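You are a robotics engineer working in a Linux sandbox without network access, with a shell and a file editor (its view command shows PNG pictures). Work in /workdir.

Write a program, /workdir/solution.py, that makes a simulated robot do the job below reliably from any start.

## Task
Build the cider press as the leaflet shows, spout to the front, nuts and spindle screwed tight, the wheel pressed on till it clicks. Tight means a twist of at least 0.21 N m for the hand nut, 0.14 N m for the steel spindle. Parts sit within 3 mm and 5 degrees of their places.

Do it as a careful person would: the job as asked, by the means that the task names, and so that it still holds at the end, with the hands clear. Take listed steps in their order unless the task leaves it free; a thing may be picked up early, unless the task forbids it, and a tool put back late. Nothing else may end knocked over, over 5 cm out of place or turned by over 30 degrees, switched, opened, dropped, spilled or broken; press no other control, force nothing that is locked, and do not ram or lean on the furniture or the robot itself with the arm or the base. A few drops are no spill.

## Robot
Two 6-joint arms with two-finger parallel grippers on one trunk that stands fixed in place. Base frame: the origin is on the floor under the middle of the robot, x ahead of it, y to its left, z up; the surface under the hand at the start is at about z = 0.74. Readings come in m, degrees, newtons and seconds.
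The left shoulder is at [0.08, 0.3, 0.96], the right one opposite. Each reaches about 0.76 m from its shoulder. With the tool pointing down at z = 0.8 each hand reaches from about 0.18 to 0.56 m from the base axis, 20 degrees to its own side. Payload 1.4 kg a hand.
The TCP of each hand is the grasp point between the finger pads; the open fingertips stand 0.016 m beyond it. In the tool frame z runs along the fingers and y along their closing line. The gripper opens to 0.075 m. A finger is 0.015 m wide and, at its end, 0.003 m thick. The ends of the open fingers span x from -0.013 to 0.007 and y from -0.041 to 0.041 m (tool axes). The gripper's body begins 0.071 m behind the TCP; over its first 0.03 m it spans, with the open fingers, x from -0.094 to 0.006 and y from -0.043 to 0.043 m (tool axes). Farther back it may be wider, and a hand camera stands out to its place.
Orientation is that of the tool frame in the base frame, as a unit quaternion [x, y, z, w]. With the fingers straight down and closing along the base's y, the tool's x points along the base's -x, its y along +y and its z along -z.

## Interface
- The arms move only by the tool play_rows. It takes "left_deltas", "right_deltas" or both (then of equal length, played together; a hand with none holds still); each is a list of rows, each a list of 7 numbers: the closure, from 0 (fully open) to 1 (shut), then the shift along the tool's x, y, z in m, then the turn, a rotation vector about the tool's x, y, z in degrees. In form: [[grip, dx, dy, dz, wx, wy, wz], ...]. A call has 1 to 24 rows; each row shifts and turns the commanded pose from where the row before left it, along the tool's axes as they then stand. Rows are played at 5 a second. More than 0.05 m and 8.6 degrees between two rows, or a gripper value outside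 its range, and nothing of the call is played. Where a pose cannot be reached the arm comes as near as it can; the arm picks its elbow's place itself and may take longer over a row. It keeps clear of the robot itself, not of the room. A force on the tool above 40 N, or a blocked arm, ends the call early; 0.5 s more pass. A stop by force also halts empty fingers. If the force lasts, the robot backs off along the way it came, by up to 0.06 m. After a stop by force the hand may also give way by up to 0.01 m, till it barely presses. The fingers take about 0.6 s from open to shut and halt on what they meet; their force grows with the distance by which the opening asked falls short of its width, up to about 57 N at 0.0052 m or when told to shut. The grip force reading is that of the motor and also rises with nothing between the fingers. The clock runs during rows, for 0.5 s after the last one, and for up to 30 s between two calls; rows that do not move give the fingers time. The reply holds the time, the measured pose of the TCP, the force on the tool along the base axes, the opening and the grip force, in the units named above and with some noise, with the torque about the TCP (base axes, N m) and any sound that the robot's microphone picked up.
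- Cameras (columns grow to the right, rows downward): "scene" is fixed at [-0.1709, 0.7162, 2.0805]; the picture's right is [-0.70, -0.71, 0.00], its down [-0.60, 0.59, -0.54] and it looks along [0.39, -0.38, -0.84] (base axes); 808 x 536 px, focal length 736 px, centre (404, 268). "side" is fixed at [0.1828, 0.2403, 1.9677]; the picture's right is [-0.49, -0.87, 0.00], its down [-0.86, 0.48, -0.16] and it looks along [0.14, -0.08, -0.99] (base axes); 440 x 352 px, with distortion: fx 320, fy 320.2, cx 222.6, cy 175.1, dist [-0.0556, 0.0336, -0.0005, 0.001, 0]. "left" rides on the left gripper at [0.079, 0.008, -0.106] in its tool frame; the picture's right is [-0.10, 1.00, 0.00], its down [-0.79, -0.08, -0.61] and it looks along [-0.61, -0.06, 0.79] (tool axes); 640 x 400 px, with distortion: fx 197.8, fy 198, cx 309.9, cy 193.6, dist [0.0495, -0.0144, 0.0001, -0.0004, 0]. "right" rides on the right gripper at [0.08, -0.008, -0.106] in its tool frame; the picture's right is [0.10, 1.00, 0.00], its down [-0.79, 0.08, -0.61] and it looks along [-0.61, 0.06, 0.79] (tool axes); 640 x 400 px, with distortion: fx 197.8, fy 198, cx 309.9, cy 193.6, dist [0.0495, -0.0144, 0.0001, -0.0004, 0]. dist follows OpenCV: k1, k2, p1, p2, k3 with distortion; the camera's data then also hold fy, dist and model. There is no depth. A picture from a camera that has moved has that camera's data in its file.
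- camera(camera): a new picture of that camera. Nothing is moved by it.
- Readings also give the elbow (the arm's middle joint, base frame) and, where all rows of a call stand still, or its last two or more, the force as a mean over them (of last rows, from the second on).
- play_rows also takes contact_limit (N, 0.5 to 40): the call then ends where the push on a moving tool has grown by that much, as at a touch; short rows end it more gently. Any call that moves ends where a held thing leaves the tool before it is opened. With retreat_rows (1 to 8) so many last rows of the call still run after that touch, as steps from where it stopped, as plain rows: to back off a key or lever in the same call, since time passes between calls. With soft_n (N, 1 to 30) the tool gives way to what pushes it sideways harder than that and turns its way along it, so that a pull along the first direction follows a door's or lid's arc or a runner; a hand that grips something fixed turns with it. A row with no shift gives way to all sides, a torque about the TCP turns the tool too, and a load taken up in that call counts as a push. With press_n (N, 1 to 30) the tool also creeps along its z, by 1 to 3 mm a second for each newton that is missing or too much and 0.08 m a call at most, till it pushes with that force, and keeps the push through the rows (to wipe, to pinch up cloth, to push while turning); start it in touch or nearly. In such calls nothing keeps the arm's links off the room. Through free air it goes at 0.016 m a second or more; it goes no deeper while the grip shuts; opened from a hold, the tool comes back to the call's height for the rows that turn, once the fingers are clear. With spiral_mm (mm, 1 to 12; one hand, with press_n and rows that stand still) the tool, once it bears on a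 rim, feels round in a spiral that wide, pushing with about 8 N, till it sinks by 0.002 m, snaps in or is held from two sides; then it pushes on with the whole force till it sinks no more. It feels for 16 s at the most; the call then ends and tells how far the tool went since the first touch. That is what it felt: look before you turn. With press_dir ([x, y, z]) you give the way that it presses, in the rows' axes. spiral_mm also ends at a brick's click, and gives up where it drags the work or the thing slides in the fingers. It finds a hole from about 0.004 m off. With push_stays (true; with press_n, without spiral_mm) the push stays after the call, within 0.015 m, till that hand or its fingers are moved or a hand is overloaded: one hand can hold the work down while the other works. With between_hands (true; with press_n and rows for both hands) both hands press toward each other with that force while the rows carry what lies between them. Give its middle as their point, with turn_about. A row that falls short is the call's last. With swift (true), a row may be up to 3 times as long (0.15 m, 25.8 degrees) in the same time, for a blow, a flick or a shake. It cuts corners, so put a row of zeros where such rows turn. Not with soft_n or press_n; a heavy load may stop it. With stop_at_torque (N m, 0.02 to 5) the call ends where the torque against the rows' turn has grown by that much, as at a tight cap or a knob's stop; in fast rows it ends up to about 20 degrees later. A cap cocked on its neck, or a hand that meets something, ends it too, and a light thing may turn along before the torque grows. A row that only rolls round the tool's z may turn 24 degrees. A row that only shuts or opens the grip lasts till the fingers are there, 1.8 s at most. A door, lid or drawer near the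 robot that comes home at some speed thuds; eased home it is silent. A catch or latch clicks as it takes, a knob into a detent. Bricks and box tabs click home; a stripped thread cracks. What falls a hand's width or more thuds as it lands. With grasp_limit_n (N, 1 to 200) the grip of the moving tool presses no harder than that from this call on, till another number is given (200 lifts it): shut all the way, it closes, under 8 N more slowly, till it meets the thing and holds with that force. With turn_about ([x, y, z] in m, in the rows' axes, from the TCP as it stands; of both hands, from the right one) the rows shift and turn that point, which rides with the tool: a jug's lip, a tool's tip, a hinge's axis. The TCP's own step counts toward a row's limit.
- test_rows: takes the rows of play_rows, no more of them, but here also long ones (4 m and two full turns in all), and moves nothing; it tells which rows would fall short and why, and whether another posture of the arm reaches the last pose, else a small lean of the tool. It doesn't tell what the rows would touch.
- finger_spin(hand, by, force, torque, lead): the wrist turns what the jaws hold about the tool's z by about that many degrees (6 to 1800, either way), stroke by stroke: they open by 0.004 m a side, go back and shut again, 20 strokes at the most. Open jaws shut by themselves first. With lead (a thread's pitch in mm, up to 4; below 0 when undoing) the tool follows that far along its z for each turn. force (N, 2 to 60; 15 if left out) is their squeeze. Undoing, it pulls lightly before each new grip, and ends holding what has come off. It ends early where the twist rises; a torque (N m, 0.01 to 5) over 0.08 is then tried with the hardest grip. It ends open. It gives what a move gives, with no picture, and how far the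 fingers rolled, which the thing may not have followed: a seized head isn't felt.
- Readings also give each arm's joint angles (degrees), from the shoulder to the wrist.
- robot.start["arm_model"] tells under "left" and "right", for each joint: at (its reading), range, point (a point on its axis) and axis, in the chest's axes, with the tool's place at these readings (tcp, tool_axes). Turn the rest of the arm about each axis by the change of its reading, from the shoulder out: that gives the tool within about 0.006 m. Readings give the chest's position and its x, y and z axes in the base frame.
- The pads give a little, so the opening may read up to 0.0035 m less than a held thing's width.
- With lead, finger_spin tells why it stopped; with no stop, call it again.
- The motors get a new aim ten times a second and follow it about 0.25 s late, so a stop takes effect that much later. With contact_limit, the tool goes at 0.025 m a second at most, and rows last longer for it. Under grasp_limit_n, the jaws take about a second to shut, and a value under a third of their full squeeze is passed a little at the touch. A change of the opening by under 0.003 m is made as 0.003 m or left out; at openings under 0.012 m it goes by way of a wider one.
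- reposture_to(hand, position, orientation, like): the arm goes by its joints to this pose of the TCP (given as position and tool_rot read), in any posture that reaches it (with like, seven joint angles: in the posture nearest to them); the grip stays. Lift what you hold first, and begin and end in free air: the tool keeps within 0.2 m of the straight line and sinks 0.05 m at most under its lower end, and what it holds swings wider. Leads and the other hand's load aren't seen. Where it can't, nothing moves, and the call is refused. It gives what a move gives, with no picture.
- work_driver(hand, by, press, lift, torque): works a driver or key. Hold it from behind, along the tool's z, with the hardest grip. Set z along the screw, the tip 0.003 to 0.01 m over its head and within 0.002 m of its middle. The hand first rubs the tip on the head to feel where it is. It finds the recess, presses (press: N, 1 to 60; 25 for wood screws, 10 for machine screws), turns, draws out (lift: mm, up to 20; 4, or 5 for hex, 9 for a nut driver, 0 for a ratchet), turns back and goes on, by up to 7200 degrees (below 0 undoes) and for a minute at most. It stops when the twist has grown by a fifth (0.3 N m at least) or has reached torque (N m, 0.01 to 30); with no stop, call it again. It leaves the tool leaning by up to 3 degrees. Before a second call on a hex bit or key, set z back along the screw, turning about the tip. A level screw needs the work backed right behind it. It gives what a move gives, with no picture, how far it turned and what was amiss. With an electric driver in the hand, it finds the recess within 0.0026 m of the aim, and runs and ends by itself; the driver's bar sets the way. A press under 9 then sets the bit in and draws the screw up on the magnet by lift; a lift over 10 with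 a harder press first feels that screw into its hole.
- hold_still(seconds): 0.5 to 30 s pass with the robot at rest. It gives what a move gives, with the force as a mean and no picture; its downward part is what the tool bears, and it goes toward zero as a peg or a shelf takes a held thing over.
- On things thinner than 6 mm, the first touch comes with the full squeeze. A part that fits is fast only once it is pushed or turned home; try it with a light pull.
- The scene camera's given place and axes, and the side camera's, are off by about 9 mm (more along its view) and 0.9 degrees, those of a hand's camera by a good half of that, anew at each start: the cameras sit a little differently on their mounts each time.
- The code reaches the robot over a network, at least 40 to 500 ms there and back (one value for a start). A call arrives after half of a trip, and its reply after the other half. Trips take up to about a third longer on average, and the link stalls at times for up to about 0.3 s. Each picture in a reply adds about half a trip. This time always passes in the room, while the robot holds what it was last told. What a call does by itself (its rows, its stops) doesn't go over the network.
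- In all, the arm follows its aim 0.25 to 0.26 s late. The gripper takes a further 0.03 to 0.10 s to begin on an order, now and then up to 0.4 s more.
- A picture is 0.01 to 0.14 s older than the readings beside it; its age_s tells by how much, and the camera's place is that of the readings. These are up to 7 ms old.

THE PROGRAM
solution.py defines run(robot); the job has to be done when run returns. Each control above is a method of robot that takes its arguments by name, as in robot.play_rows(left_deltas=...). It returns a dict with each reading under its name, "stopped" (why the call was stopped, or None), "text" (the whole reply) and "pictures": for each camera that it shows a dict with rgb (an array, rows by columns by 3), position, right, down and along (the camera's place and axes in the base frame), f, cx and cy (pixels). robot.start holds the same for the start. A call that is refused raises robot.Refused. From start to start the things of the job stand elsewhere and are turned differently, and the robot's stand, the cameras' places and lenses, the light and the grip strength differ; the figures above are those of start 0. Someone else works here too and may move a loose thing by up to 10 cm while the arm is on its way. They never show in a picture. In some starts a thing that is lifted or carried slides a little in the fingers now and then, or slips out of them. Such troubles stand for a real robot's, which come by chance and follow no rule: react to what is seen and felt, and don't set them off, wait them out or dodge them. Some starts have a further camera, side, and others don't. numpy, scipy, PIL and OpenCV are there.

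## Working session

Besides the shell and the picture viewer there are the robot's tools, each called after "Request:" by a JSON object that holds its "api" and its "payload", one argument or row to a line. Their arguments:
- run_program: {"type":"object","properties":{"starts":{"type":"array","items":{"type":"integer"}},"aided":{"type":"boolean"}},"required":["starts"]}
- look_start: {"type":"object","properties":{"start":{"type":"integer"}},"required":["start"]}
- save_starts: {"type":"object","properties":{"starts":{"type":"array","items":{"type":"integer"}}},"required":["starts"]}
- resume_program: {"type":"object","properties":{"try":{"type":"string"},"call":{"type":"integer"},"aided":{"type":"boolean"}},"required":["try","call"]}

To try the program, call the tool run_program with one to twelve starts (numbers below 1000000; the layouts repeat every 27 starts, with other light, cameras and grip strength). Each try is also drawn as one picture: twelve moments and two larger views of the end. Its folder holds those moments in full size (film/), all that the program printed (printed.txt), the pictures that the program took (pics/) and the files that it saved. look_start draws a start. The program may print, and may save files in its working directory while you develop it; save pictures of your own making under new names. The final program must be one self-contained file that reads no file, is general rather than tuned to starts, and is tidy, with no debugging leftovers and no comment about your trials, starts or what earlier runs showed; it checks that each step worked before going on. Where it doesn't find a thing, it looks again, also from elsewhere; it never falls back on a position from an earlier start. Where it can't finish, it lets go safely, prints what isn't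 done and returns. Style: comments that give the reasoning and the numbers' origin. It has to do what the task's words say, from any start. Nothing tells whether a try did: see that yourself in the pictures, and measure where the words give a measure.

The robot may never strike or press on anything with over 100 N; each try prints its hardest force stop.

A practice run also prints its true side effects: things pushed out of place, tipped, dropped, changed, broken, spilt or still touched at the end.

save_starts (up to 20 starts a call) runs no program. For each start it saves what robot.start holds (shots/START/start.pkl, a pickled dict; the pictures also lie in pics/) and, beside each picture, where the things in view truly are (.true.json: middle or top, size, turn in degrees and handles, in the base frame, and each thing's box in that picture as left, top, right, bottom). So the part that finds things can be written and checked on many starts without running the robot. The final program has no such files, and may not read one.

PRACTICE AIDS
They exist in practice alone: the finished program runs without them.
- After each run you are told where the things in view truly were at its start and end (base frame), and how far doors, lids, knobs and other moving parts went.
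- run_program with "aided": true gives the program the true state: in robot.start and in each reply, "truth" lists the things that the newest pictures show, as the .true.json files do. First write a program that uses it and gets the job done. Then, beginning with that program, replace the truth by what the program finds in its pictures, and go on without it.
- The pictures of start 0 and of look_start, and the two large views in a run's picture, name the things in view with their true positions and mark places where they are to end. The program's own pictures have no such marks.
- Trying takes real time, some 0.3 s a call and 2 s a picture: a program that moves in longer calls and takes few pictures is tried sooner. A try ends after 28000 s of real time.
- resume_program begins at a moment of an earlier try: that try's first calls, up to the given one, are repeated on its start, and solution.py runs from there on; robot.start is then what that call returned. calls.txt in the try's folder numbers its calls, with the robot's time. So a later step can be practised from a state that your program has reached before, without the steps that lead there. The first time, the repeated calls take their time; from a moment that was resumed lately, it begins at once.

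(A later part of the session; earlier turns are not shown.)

Request:
{"api": "run_program", "payload": {
  "starts": [0,13],
  "aided": true
}}

```text
start 0: the program ran to its end; ended at 8 s after 5 calls; force stops 0; side effects: none; picture: runs/010_start0/film.png
truly, at the start (base frame, m): juice pan middle [0.39, 0.422, 0.752], turned -180.0 degrees; slotted ring middle [0.616, 0.355, 0.75], turned 120.0 degrees; oak stave middle [0.299, -0.105, 0.798], turned -90.0 degrees; oak stave middle [0.299, -0.159, 0.798], turned -90.0 degrees; oak stave middle [0.299, -0.213, 0.798], turned -90.0 degrees; oak stave middle [0.299, -0.267, 0.798], turned -90.0 degrees; oak stave middle [0.349, -0.105, 0.798], turned -90.0 degrees; oak stave middle [0.349, -0.159, 0.798], turned -90.0 degrees; oak stave middle [0.349, -0.213, 0.798], turned -90.0 degrees; oak stave middle [0.349, -0.267, 0.798], turned -90.0 degrees; top hoop middle [0.537, -0.157, 0.749], turned 26.0 degrees; wooden ram middle [0.461, -0.354, 0.798], turned 89.0 degrees; cross beam middle [0.311, 0.08, 0.751], turned -94.0 degrees; hand nut middle [0.329, 0.549, 0.749], turned -113.0 degrees; hand nut middle [0.392, 0.281, 0.749], turned -89.0 degrees; steel spindle middle [0.298, -0.366, 0.751], turned -77.0 degrees
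truly, at the end (base frame, m): juice pan middle [0.39, 0.422, 0.752], turned -180.0 degrees; slotted ring middle [0.616, 0.355, 0.75], turned 120.0 degrees; oak stave middle [0.299, -0.105, 0.798], turned -90.0 degrees; oak stave middle [0.299, -0.159, 0.798], turned -90.0 degrees; oak stave middle [0.299, -0.213, 0.798], turned -90.0 degrees; oak stave middle [0.299, -0.267, 0.798], turned -90.0 degrees; oak stave middle [0.349, -0.105, 0.798], turned -90.0 degrees; oak stave middle [0.349, -0.159, 0.798], turned -90.0 degrees; oak stave middle [0.349, -0.213, 0.798], turned -90.0 degrees; oak stave middle [0.349, -0.267, 0.798], turned -90.0 degrees; top hoop middle [0.537, -0.157, 0.749], turned 26.0 degrees; wooden ram middle [0.461, -0.354, 0.798], turned 89.0 degrees; cross beam middle [0.311, 0.08, 0.751], turned -94.0 degrees; hand nut middle [0.329, 0.549, 0.749], turned -113.0 degrees; hand nut middle [0.392, 0.281, 0.749], turned -89.0 degrees; steel spindle middle [0.298, -0.366, 0.751], turned -77.0 degrees
Traceback (most recent call last):
  File "solution.py", line 6, in run
    shots=b.survey()
  File "/workdir/dev/sol.py", line 1306, in survey
    shots += self.calibrate(arm)
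             ~~~~~~~~~~~~~~^^^^^
  File "/workdir/dev/sol.py", line 1279, in calibrate
    score, pose = chart.best(BASE, np.eye(4), np.arange(-24, 25, 4))
                  ~~~~~~~~~~^^^^^^^^^^^^^^^^^^^^^^^^^^^^^^^^^^^^^^^^
  File "/workdir/dev/sol.py", line 1099, in best
    score += layers[1] * float(np.cos(angle) / len(points))
ValueError: operands could not be broadcast together with shapes (135,234) (135,0) (135,234)

start 13: the program ran to its end; ended at 8 s after 5 calls; force stops 0; side effects: none; picture: runs/010_start13/film.png
truly, at the start (base frame, m): juice pan middle [0.49, 0.522, 0.752], turned -180.0 degrees; slotted ring middle [0.703, 0.633, 0.75], turned -178.0 degrees; oak stave middle [0.401, -0.045, 0.798], turned -89.0 degrees; oak stave middle [0.402, -0.099, 0.798], turned -89.0 degrees; oak stave middle [0.403, -0.153, 0.798], turned -89.0 degrees; oak stave middle [0.404, -0.207, 0.798], turned -89.0 degrees; oak stave middle [0.451, -0.045, 0.798], turned -89.0 degrees; oak stave middle [0.452, -0.099, 0.798], turned -89.0 degrees; oak stave middle [0.453, -0.153, 0.798], turned -89.0 degrees; oak stave middle [0.454, -0.207, 0.798], turned -89.0 degrees; top hoop middle [0.687, -0.072, 0.749], turned -50.0 degrees; wooden ram middle [0.574, -0.322, 0.798], turned 173.0 degrees; cross beam middle [0.423, 0.149, 0.751], turned -98.0 degrees; hand nut middle [0.4, 0.631, 0.749], turned -98.0 degrees; hand nut middle [0.39, 0.339, 0.749], turned -91.0 degrees; steel spindle middle [0.54, -0.176, 0.751], turned -57.0 degrees
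truly, at the end (base frame, m): juice pan middle [0.49, 0.522, 0.752], turned -180.0 degrees; slotted ring middle [0.703, 0.633, 0.75], turned -178.0 degrees; oak stave middle [0.401, -0.045, 0.798], turned -89.0 degrees; oak stave middle [0.402, -0.099, 0.798], turned -89.0 degrees; oak stave middle [0.403, -0.153, 0.798], turned -89.0 degrees; oak stave middle [0.404, -0.207, 0.798], turned -89.0 degrees; oak stave middle [0.451, -0.045, 0.798], turned -89.0 degrees; oak stave middle [0.452, -0.099, 0.798], turned -89.0 degrees; oak stave middle [0.453, -0.153, 0.798], turned -89.0 degrees; oak stave middle [0.454, -0.207, 0.798], turned -89.0 degrees; top hoop middle [0.687, -0.072, 0.749], turned -50.0 degrees; wooden ram middle [0.574, -0.322, 0.798], turned 173.0 degrees; cross beam middle [0.423, 0.149, 0.751], turned -98.0 degrees; hand nut middle [0.4, 0.631, 0.749], turned -98.0 degrees; hand nut middle [0.39, 0.339, 0.749], turned -91.0 degrees; steel spindle middle [0.54, -0.176, 0.751], turned -57.0 degrees
Traceback (most recent call last):
  File "solution.py", line 6, in run
    shots=b.survey()
  File "/workdir/dev/sol.py", line 1306, in survey
    shots += self.calibrate(arm)
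             ~~~~~~~~~~~~~~^^^^^
  File "/workdir/dev/sol.py", line 1279, in calibrate
    score, pose = chart.best(BASE, np.eye(4), np.arange(-24, 25, 4))
                  ~~~~~~~~~~^^^^^^^^^^^^^^^^^^^^^^^^^^^^^^^^^^^^^^^^
  File "/workdir/dev/sol.py", line 1099, in best
    score += layers[1] * float(np.cos(angle) / len(points))
ValueError: operands could not be broadcast together with shapes (135,234) (135,0) (135,234)
```

```bash
cd /workdir; ls; wc -l dev/src/*.py
```

```text
__pycache__
dev
montage.py
pics
runs
shots
solution.py
start0
tmp
  229 dev/src/10_geometry.py
  113 dev/src/20_robot.py
   97 dev/src/30_parts.py
  179 dev/src/40_vision.py
  179 dev/src/50_arm.py
  199 dev/src/60_world.py
  104 dev/src/65_search.py
  119 dev/src/70_routes.py
   82 dev/src/80_survey.py
 1301 total
```

```bash
cd /workdir/dev/src; cat 10_geometry.py 20_robot.py
```

```text
import functools
import heapq
import itertools

import cv2
import numpy as np
from scipy.spatial import ConvexHull
from scipy.spatial.transform import Rotation

# --------------------------------------------------------------------------------------
# Poses.  Lengths are in m, angles in degrees, a pose is a 4 x 4 matrix or a stack of them.
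# A step is a small change of pose: three shifts, then a rotation vector.
# --------------------------------------------------------------------------------------

MM = 0.001
TABLE_Z = 0.74
UP = np.array([0.0, 0.0, 1.0])


def shift(x=0.0, y=0.0, z=0.0):
    x, y, z = np.broadcast_arrays(x, y, z)
    pose = np.zeros(x.shape + (4, 4)) + np.eye(4)
    pose[..., 0, 3], pose[..., 1, 3], pose[..., 2, 3] = x, y, z
    return pose


def _turn(angle, i, j):
    angle = np.radians(angle)
    pose = np.zeros(np.shape(angle) + (4, 4)) + np.eye(4)
    pose[..., i, i] = pose[..., j, j] = np.cos(angle)
    pose[..., j, i] = np.sin(angle)
    pose[..., i, j] = -np.sin(angle)
    return pose


def turn_x(angle):
    return _turn(angle, 1, 2)


def turn_y(angle):
    return _turn(angle, 2, 0)


def turn_z(angle):
    return _turn(angle, 0, 1)


def pose_of(rotation, place):
    pose = shift(*np.moveaxis(np.asarray(place, float), -1, 0))
    pose[..., :3, :3] = rotation.as_matrix()
    return pose


def moved(pose, by):
    """The pose shifted along the axes of the frame that it is given in."""
    return shift(*np.moveaxis(np.asarray(by, float), -1, 0)) @ pose


def inverse(pose):
    back = np.zeros_like(pose) + np.eye(4)
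    back[..., :3, :3] = np.swapaxes(pose[..., :3, :3], -1, -2)
    back[..., :3, 3] = -(back[..., :3, :3] @ pose[..., :3, 3:])[..., 0]
    return back


def apply(pose, points):
    points = np.asarray(points, float)
    if pose.ndim == 2:
        return points @ pose[:3, :3].T + pose[:3, 3]
    return points @ np.swapaxes(pose[..., :3, :3], -1, -2) + pose[..., None, :3, 3]


def from_step(step):
    step = np.asarray(step, float)
    return pose_of(Rotation.from_rotvec(np.radians(step[..., 3:])), step[..., :3])


def to_step(pose):
    turn = np.degrees(Rotation.from_matrix(pose[..., :3, :3]).as_rotvec())
    return np.concatenate([pose[..., :3, 3], turn], -1)


def carry_step(pose):
    """Matrix that takes a small step in a pose's own axes to the frame that the pose is given in."""
    axes = pose[:3, :3]
    return np.block([[axes, np.radians(np.cross(pose[:3, 3], axes.T).T)], [np.zeros((3, 3)), axes]])


def yaw_of(pose):
    return np.degrees(np.arctan2(pose[..., 1, 0] - pose[..., 0, 1], pose[..., 0, 0] + pose[..., 1, 1]))


def lean_of(pose):
    """Angle between a pose's z and the z of the frame that it is given in."""
    return np.degrees(np.arccos(np.clip(pose[..., 2, 2], -1, 1)))


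def wrap(angle, period=360.0):
    return (angle + period / 2) % period - period / 2


def unit(vector):
    return vector / np.maximum(np.linalg.norm(vector, axis=-1, keepdims=True), 1e-12)


def size(vector):
    return np.linalg.norm(vector, axis=-1)


# --------------------------------------------------------------------------------------
# Shapes: unions of convex solids, each spanned between two like polygons, given in mm.
# --------------------------------------------------------------------------------------

GREY, WOOD, RED, BLACK, STEEL, HIDDEN = range(6)


def polygon(sides, apothem):
    """Regular polygon with a flat facing +x."""
    angle = np.radians((np.arange(sides) + 0.5) * 360 / sides)
    return apothem / np.cos(np.pi / sides) * np.c_[np.cos(angle), np.sin(angle)]


def circle(radius, sides=20):
    return polygon(sides, radius * (1 + 2 * np.cos(np.pi / sides)) / 3)


def oblong(x0, x1, y0, y1):
    return np.array([[x1, y0], [x1, y1], [x0, y1], [x0, y0]])


def solid(outline, z0, z1, stuff, at=np.eye(4), top=None, smooth=False):
    top = outline if top is None else top
    rings = [apply(at, np.c_[ring, np.full(len(ring), z)]) for ring, z in ((outline, z0), (top, z1))]
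    return [(np.vstack(rings) * MM, stuff, smooth)]


def rod(radius, z0, z1, stuff, at=np.eye(4), top=None, sides=20):
    return solid(circle(radius, sides), z0, z1, stuff, at, None if top is None else circle(top, sides), True)


def wall(inner, outer, z0, z1, stuff, smooth=False):
    """A ring between two like polygons, one solid for each side."""
    solids = []
    for k in range(len(inner)):
        solids += solid(np.array([outer[k - 1], outer[k], inner[k], inner[k - 1]]), z0, z1, stuff, smooth=smooth)
    return solids


class Shape:
    """Solids with their planes (to cast rays at and to keep clear of) and their edges (to find in pictures)."""

    def __init__(self, solids):
        self.solids = solids
        most = max(len(corners) // 2 for corners, _, _ in solids) + 2
        self.normals = np.zeros((len(solids), most, 3))
        self.offsets = np.ones((len(solids), most))
        self.stuff = np.array([stuff for _, stuff, _ in solids])
        self.corners = np.vstack([corners for corners, _, _ in solids])
        self.middles = np.array([corners.mean(0) for corners, _, _ in solids])
        self.radii = np.array([size(corners - corners.mean(0)).max() for corners, _, _ in solids])
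        self.middle = (self.corners.min(0) + self.corners.max(0)) / 2
        self.half = self.corners.max(0) - self.middle
        self.radius = size(self.corners - self.middle).max()
        edges, first = [], 0
        for index, (corners, _, smooth) in enumerate(solids):
            n = len(corners) // 2
            low, high, k = corners[:n], corners[n:], np.arange(n)
            after = (k + 1) % n
            caps = [np.cross(ring - ring[0], ring[after] - ring[0]).sum(0) for ring in (low, high)]
            normals = unit(np.vstack(caps + [np.cross(high[after] - low, high - low[after])]))
            centres = np.vstack([low.mean(0), high.mean(0), (low + low[after] + high + high[after]) / 4])
            normals *= np.sign(((centres - corners.mean(0)) * normals).sum(1))[:, None]
            self.normals[index, :n + 2] = normals
            self.offsets[index, :n + 2] = (normals * centres).sum(1)
            # Columns: two corners, the solid, two faces, and whether it shows only in outline.
            for a, b, other, soft in ((k, after, 0, False), (n + k, n + after, 1, False),
                                      (after, n + after, after + 2, smooth and n > 4)):
                edges.append(np.column_stack(np.broadcast_arrays(first + a, first + b, index, k + 2, other, soft)))
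            first += 2 * n
        self.edges = np.vstack(edges).astype(int)

    def cast(self, origin, rays):
        """For unit rays from one origin: those that hit, with distance, stuff and normal, nearest last."""

        def passes(middles, radii, chosen):
            along = chosen @ (middles - origin).T
            return (((middles - origin) ** 2).sum(-1) - along ** 2 < radii ** 2) & (along > -radii)

        near = np.flatnonzero(passes(self.middle, self.radius, rays))
        ray, index = np.nonzero(passes(self.middles, self.radii, rays[near]))
        ray = near[ray]
        slope = np.einsum("nfi,ni->nf", self.normals[index], rays[ray])
        slope[np.abs(slope) < 1e-9] = 1e-9
        reach = (self.offsets - self.normals @ origin)[index] / slope
        enter = np.where(slope < 0, reach, -np.inf)
        face, enter = enter.argmax(1), enter.max(1)
        hits = np.flatnonzero((enter > 0) & (enter < np.where(slope > 0, reach, np.inf).min(1)))
        hits = hits[np.argsort(-enter[hits])]
        return ray[hits], enter[hits], self.stuff[index[hits]], self.normals[index[hits], face[hits]]

    def distances(self, points, within):
        """Distance of each point from the shape; infinite where it is surely over `within`."""
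        found = np.full(len(points), np.inf)
        near = np.flatnonzero((np.abs(points - self.middle) - self.half).max(1) < within)
        apart = (points[near] ** 2).sum(1)[:, None] - 2 * points[near] @ self.middles.T + (self.middles ** 2).sum(1)
        point, index = np.nonzero(apart < (self.radii + within[near, None]) ** 2)
        beyond = np.einsum("nfi,ni->nf", self.normals[index], points[near[point]]) - self.offsets[index]
        caps, sides = beyond[:, :2].max(1), beyond[:, 2:].max(1)
        np.minimum.at(found, near[point], np.where(np.minimum(caps, sides) > 0, np.hypot(caps, sides),
                                                   np.maximum(caps, sides)))
        return found

    def edges_from(self, origin):
        """Corner pairs of the edges that may show from this point."""
        facing = self.normals @ origin > self.offsets
        one, other = (facing[self.edges[:, 2], self.edges[:, k]] for k in (3, 4))
        return self.edges[np.where(self.edges[:, 5] > 0, one != other, one | other), :2]

    def cloud(self):
        """Evenly spread points of the shape, which stand for it while it is carried."""
        rng = np.random.default_rng(0)
        points = np.vstack([self.corners] + [rng.dirichlet(np.full(len(corners), 0.08), 30 + int(1e5 * r * r)) @ corners
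                                             for (corners, _, _), r in zip(self.solids, self.radii)])
        apart, chosen = size(points - self.middle) + 1, []
        while len(chosen) < 130 and apart.max() > 8 * MM:
            chosen.append(apart.argmax())
            apart = np.minimum(apart, size(points - points[chosen[-1]]))
        return points[chosen]
# --------------------------------------------------------------------------------------
# The robot's build.  Link lengths and joint ranges are those of robot.start["arm_model"],
# with the joints' signs chosen alike for both arms.
# --------------------------------------------------------------------------------------

SIDE = {"left": 1, "right": -1}
LOW = np.array([-148.0, -88, 2, -88, -88, -118])
HIGH = np.array([148.0, 118, 175, 88, 88, 118])
UPPER_ARM, FOREARM = 0.264, np.hypot(0.06, 0.245)
STRAIGHT = np.degrees(np.arctan2(0.06, 0.245))
WRIST_TO_TOOL = shift(0.044, 0, 0.1663)
LINKS = ((np.eye(4), turn_z, 2), (shift(0.02), turn_y, 1), (shift(z=UPPER_ARM), turn_y, 1),
         (shift(-0.06, 0, 0.245), turn_y, 1), (shift(z=0.074), turn_x, 0), (np.eye(4), turn_z, 2))
WIDEST = 0.075


def shoulder(hand):
    return shift(0.06, 0.3 * SIDE[hand], 0.96)


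def frames(hand, joints):
    """Poses of the six links and, last, of the tool."""
    found = [shoulder(hand)]
    for k, (link, turn, _) in enumerate(LINKS):
        found.append(found[-1] @ link @ turn(joints[..., k]))
    return found[1:] + [found[-1] @ WRIST_TO_TOOL]


def joints_for(hand, tool):
    """Joint angles with the elbow up; a pose out of reach gives an elbow beyond straight."""
    wrist = (inverse(shoulder(hand)) @ tool @ inverse(WRIST_TO_TOOL))[..., :3, 3]
    swing = np.degrees(np.arctan2(wrist[..., 1], wrist[..., 0]))
    axes = turn_z(-swing) @ tool
    pitch = np.arctan2(axes[..., 0, 2], axes[..., 2, 2]) % (2 * np.pi)
    out = np.hypot(wrist[..., 0], wrist[..., 1]) - 0.02 - 0.074 * np.sin(pitch)
    up = wrist[..., 2] - 0.074 * np.cos(pitch)
    bend = np.arccos(np.clip((out ** 2 + up ** 2 - UPPER_ARM ** 2 - FOREARM ** 2) / (2 * UPPER_ARM * FOREARM), -1, 1))
    lift = np.degrees(np.arctan2(out, up) - np.arctan2(FOREARM * np.sin(bend), UPPER_ARM + FOREARM * np.cos(bend)))
    elbow = np.degrees(bend) + STRAIGHT
    return np.stack([swing, lift, elbow, np.degrees(pitch) - lift - elbow,
                     np.degrees(np.arcsin(np.clip(-axes[..., 1, 2], -1, 1))),
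                     np.degrees(np.arctan2(axes[..., 1, 0], axes[..., 1, 1]))], -1)


def joint_axes(links):
    return (np.stack([pose[..., :3, axis] for pose, (_, _, axis) in zip(links, LINKS)], -2),
            np.stack([pose[..., :3, 3] for pose in links[:6]], -2))


def joint_torques(links, point, force, torque=(0, 0, 0)):
    """What a force at a point of the hand, and a torque on the hand, come to at each joint."""
    axes, places = joint_axes(links)
    return (axes * (np.cross(point[..., None, :] - places, force) + torque)).sum(-1)


def own_weight(links):
    """Rough torques of the arm's own weight; they only scale the bending that is calibrated."""
    total = 0
    for k, mass, middle in ((1, 1.24, (0, 0, 0.132)), (2, 0.85, (-0.054, 0, 0.12)), (3, 0.46, (-0.05, 0, 0.058)),
                            (4, 0.35, (0, 0, 0.004)), (5, 0.7, (0.005, 0, 0.08))):
        total = total + joint_torques(links, (links[k] @ (*middle, 1))[..., :3], -9.81 * mass * UP) * (np.arange(6) <= k)
    return total


def strain(joints):
    """Cost of a posture: small in the middle of the joints' ranges, infinite where there is no room to correct."""
    room = np.minimum(joints - LOW, HIGH - joints)
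    bend = joints[..., 2] - STRAIGHT
    cost = ((7 / np.maximum(room, 1)) ** 2).sum(-1) + (28 / np.maximum(bend, 1)) ** 2
    return np.where((room.min(-1) > 4) & (bend > 13), cost, np.inf)


# Sections of a finger in mm, from its outline in the hand cameras' pictures: z, the two ends in x, thickness.
FINGER = np.array([(15.5, -1.4, 2.9, 1.6), (12, -4.4, 7, 2.7), (-5.3, -17.8, 5, 7.1), (-33, -37.8, 5.4, 16.7),
                   (-47, -58, 6, 23), (-57, -92, 6, 26), (-70, -92, 6, 26)])

# Balls round the rest of the arm in mm: link (6 is the tool), middle, radius.
BALLS = np.array([(6, x, y, -84, 20) for x in (-10, -44, -78) for y in (-32, 0, 32)]
                 + [(6, -44, 0, z, 34) for z in (-115, -145, -175)]
                 + [(6, x, 0, -118, 9) for x in (0, 16, 32, 48, 64)] + [(6, 88, 0, -116, 21)]
                 + [(3, x, 0, z, 33) for x, z in ((-45, 74), (-50, 37), (0, 0))]
                 + [(2, -58, 0, z, 35) for z in (45, 85, 125, 165, 205)] + [(2, -15, 0, 0, 52)]
                 + [(1, 0, 0, z, 42) for z in (80, 130, 180, 220)])


def balls_at(links):
    poses = np.stack(np.broadcast_arrays(*links), -3)[..., BALLS[:, 0], :3, :]
    return (poses[..., :3] @ (BALLS[:, 1:4, None] * MM))[..., 0] + poses[..., 3]


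@functools.cache
def finger_points(width_mm):
    """Points on both fingers, each with the radius that covers the gaps between them."""
    points = []
    for z in (15.5, 12, 7, 1, -6, -14, -23, -33, -44, -56, -68):
        far, near, thick = (np.interp(-z, -FINGER[:, 0], FINGER[:, k]) for k in (1, 2, 3))
        for x in np.linspace(far, near, 2 + int((near - far) / (10 - 0.15 * z))):
            points += [(x, side * (width_mm / 2 + y), z, 0.05 * (16 - z)) for side in (1, -1) for y in (0, thick)]
    return np.array(points) * MM


@functools.cache
def hand_shape(width_mm):
    """The hand as its camera sees it.  The open fingers' ends have true edges; the rest only hides things."""
    solids = solid(oblong(-95, 8, -62, 62), -101, -52, HIDDEN)
    for side in (1, -1):
        at = shift(0, side * (width_mm / 2 - 0.6)) @ np.diag([1, side, 1, 1])
        for k, pair in enumerate(zip(FINGER[1:], FINGER)):
            plain = k < 3 and width_mm > 73
            grow = 0 if plain else 1.2
            low, high = (oblong(far - grow, near + grow, -grow / 2, thick + grow) for _, far, near, thick in pair)
            solids += solid(low, pair[0][0], pair[1][0] + grow * (k == 0), BLACK if plain else HIDDEN, at, high)
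    return Shape(solids)
```

```bash
cd /workdir/dev/src; cat 30_parts.py 40_vision.py
```

```text
# --------------------------------------------------------------------------------------
# The parts.  Sizes are in mm, fitted to the parts' edges in close pictures.  A part's frame
# lies in the middle of its underside, with z up as it sits in the press.
# --------------------------------------------------------------------------------------


class Grip:
    """Two opposite faces to hold a part by: their middle, the closing line (its y), width and free gap."""

    def __init__(self, middle, axes, width, gap=7, cost=0.0):
        self.pose = shift(*np.array(middle) * MM) @ axes
        self.width, self.opening, self.cost = width * MM, (width + 2 * gap) * MM, cost


class Kind:
    """What is known of a kind of part.

    `turns` is how many times in a full turn it looks alike, `rests` are the poses in which it can lie
    on a table (the one that it comes in first), and `mass` is in kg.
    """

    def __init__(self, name, solids, turns, grips=(), rests=(np.eye(4),), mass=0.0):
        self.name, self.shape, self.turns, self.grips, self.mass = name, Shape(solids), turns, grips, mass
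        self.alike = turn_z(np.arange(turns) * 360 / turns)
        self.rests = [moved(rest, -UP * apply(rest, self.shape.corners)[:, 2].min()) for rest in rests]


ROUND = 24
ROD_Y, PLATE_TOP, SHOULDER_Z, ROD_TOP = 122.4, 19.8, 163.8, 203.0
ACROSS_X, ACROSS_Y, ACROSS_Z = turn_z(90), np.eye(4), turn_x(90)


def base_solids():
    solids = solid(oblong(-111.5, 111.5, -147.5, 147.5), 0, PLATE_TOP, WOOD)
    for side in (1, -1):
        solids += rod(7.9, PLATE_TOP, SHOULDER_Z, STEEL, shift(0, side * ROD_Y))
        solids += rod(3.7, SHOULDER_Z, ROD_TOP, STEEL, shift(0, side * ROD_Y), sides=12)
        solids += rod(5, PLATE_TOP, 33.2, BLACK, shift(-104.3, side * 19.5), sides=12)
        for x in (73, -73):
            solids += rod(6.6, PLATE_TOP, 26.2, BLACK, shift(x, side * 73), sides=12)
    return solids


def pan_solids():
    solids = wall(circle(92.5, 48), circle(94.7, 48), 0, 22.6, STEEL, True) + rod(92.7, 0, 2.8, STEEL, sides=24)
    solids += solid(polygon(8, 49.7), 2.8, 7.4, STEEL) + solid(oblong(-127.4, -94, -12.1, 12.1), 9.9, 11.5, STEEL)
    for y in (-12.1, 10.1):
        solids += solid(oblong(-127.4, -94, y, y + 2), 11.5, 14, STEEL)
    return solids


def ring_solids():
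    inner, slot_in, slot_out, outer = (polygon(8, apothem) for apothem in (50.4, 54.2, 65.9, 70.5))
    solids = wall(inner, slot_in, 0, 19.8, BLACK) + wall(slot_out, outer, 0, 19.8, BLACK)
    solids += wall(slot_in, slot_out, 0, 4, BLACK)
    end = np.array([[54.2, 20.3], [65.9, 20.3], slot_out[0]])
    between = np.vstack([end, (end[1::-1] * [1, -1]) @ turn_z(45)[:2, :2].T])
    for k in range(8):
        solids += solid(between, 4, 19.8, BLACK, turn_z(45 * k))
    return solids


def beam_solids():
    solids = solid(oblong(-138.4, 138.4, -16.2, 16.2), 0, 20.4, RED)
    for x, radius in ((-ROD_Y, 4.0), (0, 5.5), (ROD_Y, 4.0)):
        solids += rod(radius, -0.05, 20.45, BLACK, shift(x), sides=12)
    return solids


def wheel_solids():
    solids = wall(circle(35, 24), circle(44.1, 24), 0, 8.5, RED, True) + rod(12.8, 0, 22.4, RED)
    for k in range(6):
        solids += solid(oblong(10, 36, -3.9, 3.9), 1, 6.8, RED, turn_z(60 * k))
    return solids


BASE = Kind("base", base_solids(), 1)
RACK = Kind("rack", solid(oblong(-112.2, 112.2, -46.2, 46.2), 0, 28.6, WOOD), 2)
CUP = Kind("cup", rod(28.3, 0, 6.6, WOOD) + rod(14.3, 6.6, 48.4, WOOD) + rod(7.7, 48, 48.5, HIDDEN), ROUND)
PAN = Kind("pan", pan_solids(), 1, mass=0.15,
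           grips=[Grip(apply(turn_z(a), (93.6, 0, 16)), turn_z(a + 90), 2.2, 8) for a in range(-150, 151, 15)])
RING = Kind("ring", ring_solids(), 8, [Grip((60.4, 0, 13), ACROSS_X, 20.2, 6)], mass=0.08)
STAVE = Kind("stave", solid(oblong(-20, 20, -5, 5), 0, 97, WOOD), 2, mass=0.03,
             grips=[Grip((0, 0, 86), ACROSS_Y, 10), Grip((0, 0, 88), ACROSS_X, 40, 3.5, cost=1.0)])
HOOP = Kind("hoop", wall(polygon(8, 50.3), polygon(8, 71.6), 0, 15.3, RED), 8, [Grip((61, 0, 12), ACROSS_X, 21.3)],
            mass=0.08)
RAM = Kind("ram", rod(48.9, 0, 13.4, WOOD, sides=32) + rod(14, 13.4, 111, WOOD) + rod(14.4, 111, 114, STEEL), ROUND,
           [Grip((0, 0, 102), ACROSS_Y, 28, 8)], mass=0.1)
BEAM = Kind("beam", beam_solids(), 2, mass=0.2,
            grips=[Grip((x, 0, 12.5), ACROSS_Y, 32.4, cost=abs(x) / 50) for x in (0, -30, 30, -60, 60)]
            + [Grip((x, 0, 11), ACROSS_Z, 22, 5, cost=abs(x) / 50) for x in (-18, 18, -45, 45)])
NUT = Kind("nut", solid(polygon(8, 14.8), 0, 17, BLACK), 8, [Grip((0, 0, 12.5), ACROSS_X, 29.6, 6)], mass=0.02)
SPINDLE = Kind("spindle", rod(5.7, 0, 46.2, STEEL, sides=12) + solid(polygon(6, 13), 46.2, 63.5, STEEL)
               + rod(3.9, 63.5, 78.4, STEEL, sides=12), 6, [Grip((0, 0, 55), ACROSS_X, 26, 8)],
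               [turn_y(-81) @ turn_z(turn) for turn in (0, 30)], mass=0.06)
WHEEL = Kind("wheel", wheel_solids(), 6, mass=0.04,
             grips=[Grip((0, 0, 18), turn_z(a), 25.6) for a in (0, 15, 30, 45)])
# --------------------------------------------------------------------------------------
# Pictures, and finding the edges of shapes in them.  A scene is a list of (shape, pose).
# --------------------------------------------------------------------------------------


class Picture:
    """A picture with its lens.  Camera axes: x to the right, y down, z along the view."""

    def __init__(self, data):
        self.rgb = np.asarray(data["rgb"], np.float32)
        self.focal = np.array([data["f"], data.get("fy", data["f"])], float)
        # The given centre counts from a pixel's corner, this program from its middle.
        self.centre = np.array([data["cx"], data["cy"]], float) - 0.5
        self.dist = np.array(data.get("dist", np.zeros(5)), float)
        self.pose = pose_of(Rotation.from_matrix(np.array([data["right"], data["down"], data["along"]]).T),
                            data["position"])

    def _bend(self, flat):
        k1, k2, p1, p2, k3 = self.dist
        x, y = flat[..., 0], flat[..., 1]
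        # The polynomial holds only within the picture, whose corners lie at r2 = 3.7.
        r2 = np.minimum(x * x + y * y, 3.8)
        gain = 1 + r2 * (k1 + r2 * (k2 + r2 * k3))
        return np.stack([x * gain + 2 * p1 * x * y + p2 * (r2 + 2 * x * x),
                         y * gain + 2 * p2 * x * y + p1 * (r2 + 2 * y * y)], -1)

    def pixels(self, points):
        """Pixels of points given in the camera's axes."""
        flat = np.clip(points[..., :2] / np.maximum(points[..., 2:], 1e-4), -20, 20)
        return self._bend(flat) * self.focal + self.centre

    def rays(self, pixels):
        bent = (np.asarray(pixels, float) - self.centre) / self.focal
        flat = bent.copy()
        for _ in range(5):
            flat += bent - self._bend(flat)
        return unit(np.concatenate([flat, np.ones_like(flat[..., :1])], -1))

    def inside(self, pixels, border=3):
        rows, columns = self.rgb.shape[:2]
        return ((pixels > border) & (pixels < np.array([columns, rows]) - 1 - border)).all(-1)

    def sample(self, pixels, layers=None):
        layers = self.rgb if layers is None else layers
        grid = pixels.reshape(len(pixels), -1, 2).astype(np.float32)
        found = cv2.remap(layers, grid, None, cv2.INTER_LINEAR, borderMode=cv2.BORDER_REPLICATE)
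        return found.reshape(pixels.shape[:-1] + layers.shape[2:])

    def grid(self, step):
        rows, columns = self.rgb.shape[:2]
        return np.stack(np.meshgrid(np.arange(step // 2, columns, step), np.arange(step // 2, rows, step)), -1)

    def balance(self, scene):
        """Scale the colours so that the grey table, the commonest thing at its height, is 1."""
        grid = self.grid(10).reshape(-1, 2)
        rays = self.rays(grid)
        depth, _, _, which = first_hits(self.pose, rays, scene)
        hit = apply(self.pose, rays * depth[:, None])
        colour = self.rgb[grid[:, 1], grid[:, 0]]
        plain = (np.ptp(colour, axis=1) < 0.38 * colour.max(1)) & (colour.mean(1) > 0.55 * np.percentile(colour, 85))
        table = plain & (which < 0) & (np.abs(hit[:, 0] - 0.6) < 0.22) & (np.abs(hit[:, 1] - 0.05) < 0.6)
        self.rgb = self.rgb / np.median(colour[table if table.sum() > 25 else plain if plain.any() else ~plain], 0)


def first_hits(camera, rays, scene):
    """What rays from the camera meet in a scene on the table: distance, stuff, normal, which shape."""
    rays = rays @ camera[:3, :3].T
    depth = np.minimum((TABLE_Z - camera[2, 3]) / np.minimum(rays[:, 2], -1e-3), 5.0)
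    stuff, which, normal = np.full(len(rays), GREY), np.full(len(rays), -1), np.tile(UP, (len(rays), 1))
    for index, (shape, pose) in enumerate(scene):
        ray, distance, met, face = shape.cast(apply(inverse(pose), camera[:3, 3]), rays @ pose[:3, :3])
        nearer = distance < depth[ray]
        ray = ray[nearer]
        depth[ray], stuff[ray], which[ray] = distance[nearer], met[nearer], index
        normal[ray] = face[nearer] @ pose[:3, :3].T
    return depth, stuff, normal, which


def contrast_table():
    """For each pair of stuffs a mix of red, green and blue that rises from the first to the second.

    Red and wood are told by hue, which shadows leave alone, black by brightness.  Pairs with no
    entry differ only by shading or gleam, of unknown sign.
    """
    table = np.zeros((6, 6, 3))
    for lows, high, mix in (((GREY, STEEL, BLACK), RED, (1, -1, 0)), ((WOOD,), RED, (1.1, -2.2, 0.6)),
                            ((GREY, STEEL), WOOD, (1, 0, -1)), ((BLACK,), WOOD, (1, 0, 0)),
                            ((BLACK,), GREY, (0.33, 0.33, 0.33)), ((BLACK,), STEEL, (0.33, 0.33, 0.33))):
        for low in lows:
            table[low, high], table[high, low] = mix, -np.array(mix)
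    return table


CONTRAST = contrast_table()
QUARTER_TURN = np.array([[0, 1], [-1, 0]])


class Edges:
    """Points on the edges that chosen shapes of a scene show, and where the picture has them."""

    def __init__(self, picture, camera, scene, chosen):
        self.picture = picture
        parts = []
        for index in chosen:
            shape, pose = scene[index]
            view = inverse(camera) @ pose
            ends = shape.corners[shape.edges_from(inverse(view)[:3, 3])]
            length = size(np.diff(picture.pixels(apply(view, ends)), axis=1)[:, 0])
            # Short edges of round things take turns, so that the spacing holds along a whole curve.
            spacing = np.clip(length.sum() / 500, 2.5, 5)
            count = np.diff(np.r_[0, np.round(np.cumsum(np.minimum(length, 500) / spacing))]).astype(int)
            edge = np.repeat(np.arange(len(ends)), count)
            part = (np.arange(len(edge)) - np.repeat(np.cumsum(count) - count, count) + 0.5) / count[edge]
            along = ends[edge, 1] - ends[edge, 0]
            points = ends[edge, 0] + part[:, None] * along
            parts.append((np.full(len(edge), index), points, apply(view, points), unit(along) @ view[:3, :3].T))
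        owner, points, seen, along = (np.concatenate(column) for column in zip(*parts))
        pixels = picture.pixels(seen)
        across = unit(picture.pixels(seen + 1e-4 * along) - pixels) @ QUARTER_TURN
        keep = np.flatnonzero(picture.inside(pixels) & (seen[:, 2] > 0.02))
        sides = pixels[keep] + np.array([-0.8, 0.8])[:, None, None] * across[keep]
        depth, stuff, normal, which = (found.reshape((2, len(keep)) + found.shape[1:]) for found in
                                       first_hits(camera, picture.rays(sides.reshape(-1, 2)), scene))
        distance = size(seen[keep])
        slack = 0.002 + 0.022 * distance
        outline = (stuff[0] != stuff[1]) | (which[0] != which[1]) | (np.abs(depth[0] - depth[1]) > 2 * slack)
        shows = (((which == owner[keep]) & (np.abs(depth - distance) < slack)).any(0)
                 & (depth > distance - slack).all(0) & (stuff != HIDDEN).all(0)
                 & (outline | ((normal[0] * normal[1]).sum(1) < 0.85)))
        keep = keep[shows]
        self.owner, self.points, self.across = owner[keep], points[keep], across[keep]
        self.stuff, self.outline = stuff[:, shows], outline[shows]
        self.mix = CONTRAST[self.stuff[0], self.stuff[1]]
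        self.sure = self.mix.any(1)
        self.mix[~self.sure] = 0.33
        self.found, self.strength = np.zeros(len(keep)), np.zeros(len(keep))

    def seen(self, views):
        """The points in the camera's axes, given each shape's pose in those axes."""
        return np.einsum("nij,nj->ni", views[self.owner, :3, :3], self.points) + views[self.owner, :3, 3]

    def search(self, views, reach):
        """Look across each edge, up to `reach` pixels (one number for each point) from where it should be."""
        pixels = self.picture.pixels(self.seen(views))
        most = np.ceil(reach.max()) + 2
        steps = np.arange(-most, most + 0.1, 0.5)
        lines = (pixels[:, None, None] + steps[:, None, None] * self.across[:, None, None]
                 + np.array([-0.7, 0.7])[:, None] * (self.across @ QUARTER_TURN)[:, None, None])
        colour = self.picture.sample(lines)
        colour = (colour[:, :, 0] + colour[:, :, 1]) / 2
        level = np.einsum("nsc,nc->ns", colour, self.mix)
        by_hue = (self.mix.min(1) * self.mix.max(1) < 0)[:, None]
        # The edge is chosen by ratios, which shading leaves alone, and placed by plain levels,
        # whose blur is even on both sides.
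        ratio = np.where(by_hue, 0.6 * level / (colour @ np.full(3, 0.33) + 0.15),
                         np.sign(level) * np.log(np.abs(level) + 0.15))
        rise, sharp = ratio[:, 4:] - ratio[:, :-4], level[:, 3:-1] - level[:, 1:-3]
        steps, row = steps[2:-2], np.arange(len(pixels))
        score, far = np.where(self.sure[:, None], rise, np.abs(rise)), np.abs(steps / reach[:, None])
        peak = (score >= np.roll(score, 1, 1)) & (score >= np.roll(score, -1, 1)) & (far <= 1)
        best = (score * peak * np.exp(-far ** 2)).argmax(1).clip(2, len(steps) - 3)
        self.strength = np.maximum(score[row, best], 0) * peak[row, best] * self.picture.inside(pixels, 2)
        window = best[:, None] + np.arange(-2, 3)
        mass = np.maximum(sharp[row[:, None], window] * np.sign(rise[row, best])[:, None], 1e-6) ** 3
        # Blur and gamma make the darker or more coloured stuff look 0.3 pixels smaller than it is.
        self.found = ((pixels * self.across).sum(1) + (mass * steps[window]).sum(1) / mass.sum(1)
                      + 0.3 * self.sure * np.sign(self.stuff[0] - self.stuff[1]))

    def misses(self, views):
        """How many pixels each found edge lies from where these views put it."""
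        return self.found - (self.picture.pixels(self.seen(views)) * self.across).sum(1)

    def slopes(self, views):
        """Pixels across each edge for a step of its shape in the shape's own axes."""
        seen = self.seen(views)
        pixels = self.picture.pixels(seen)
        grade = np.stack([((self.picture.pixels(seen + 1e-5 * views[self.owner, :3, k]) - pixels) * self.across).sum(1)
                          for k in range(3)], 1) / 1e-5
        return np.c_[grade, np.radians(np.cross(self.points, grade))]
```

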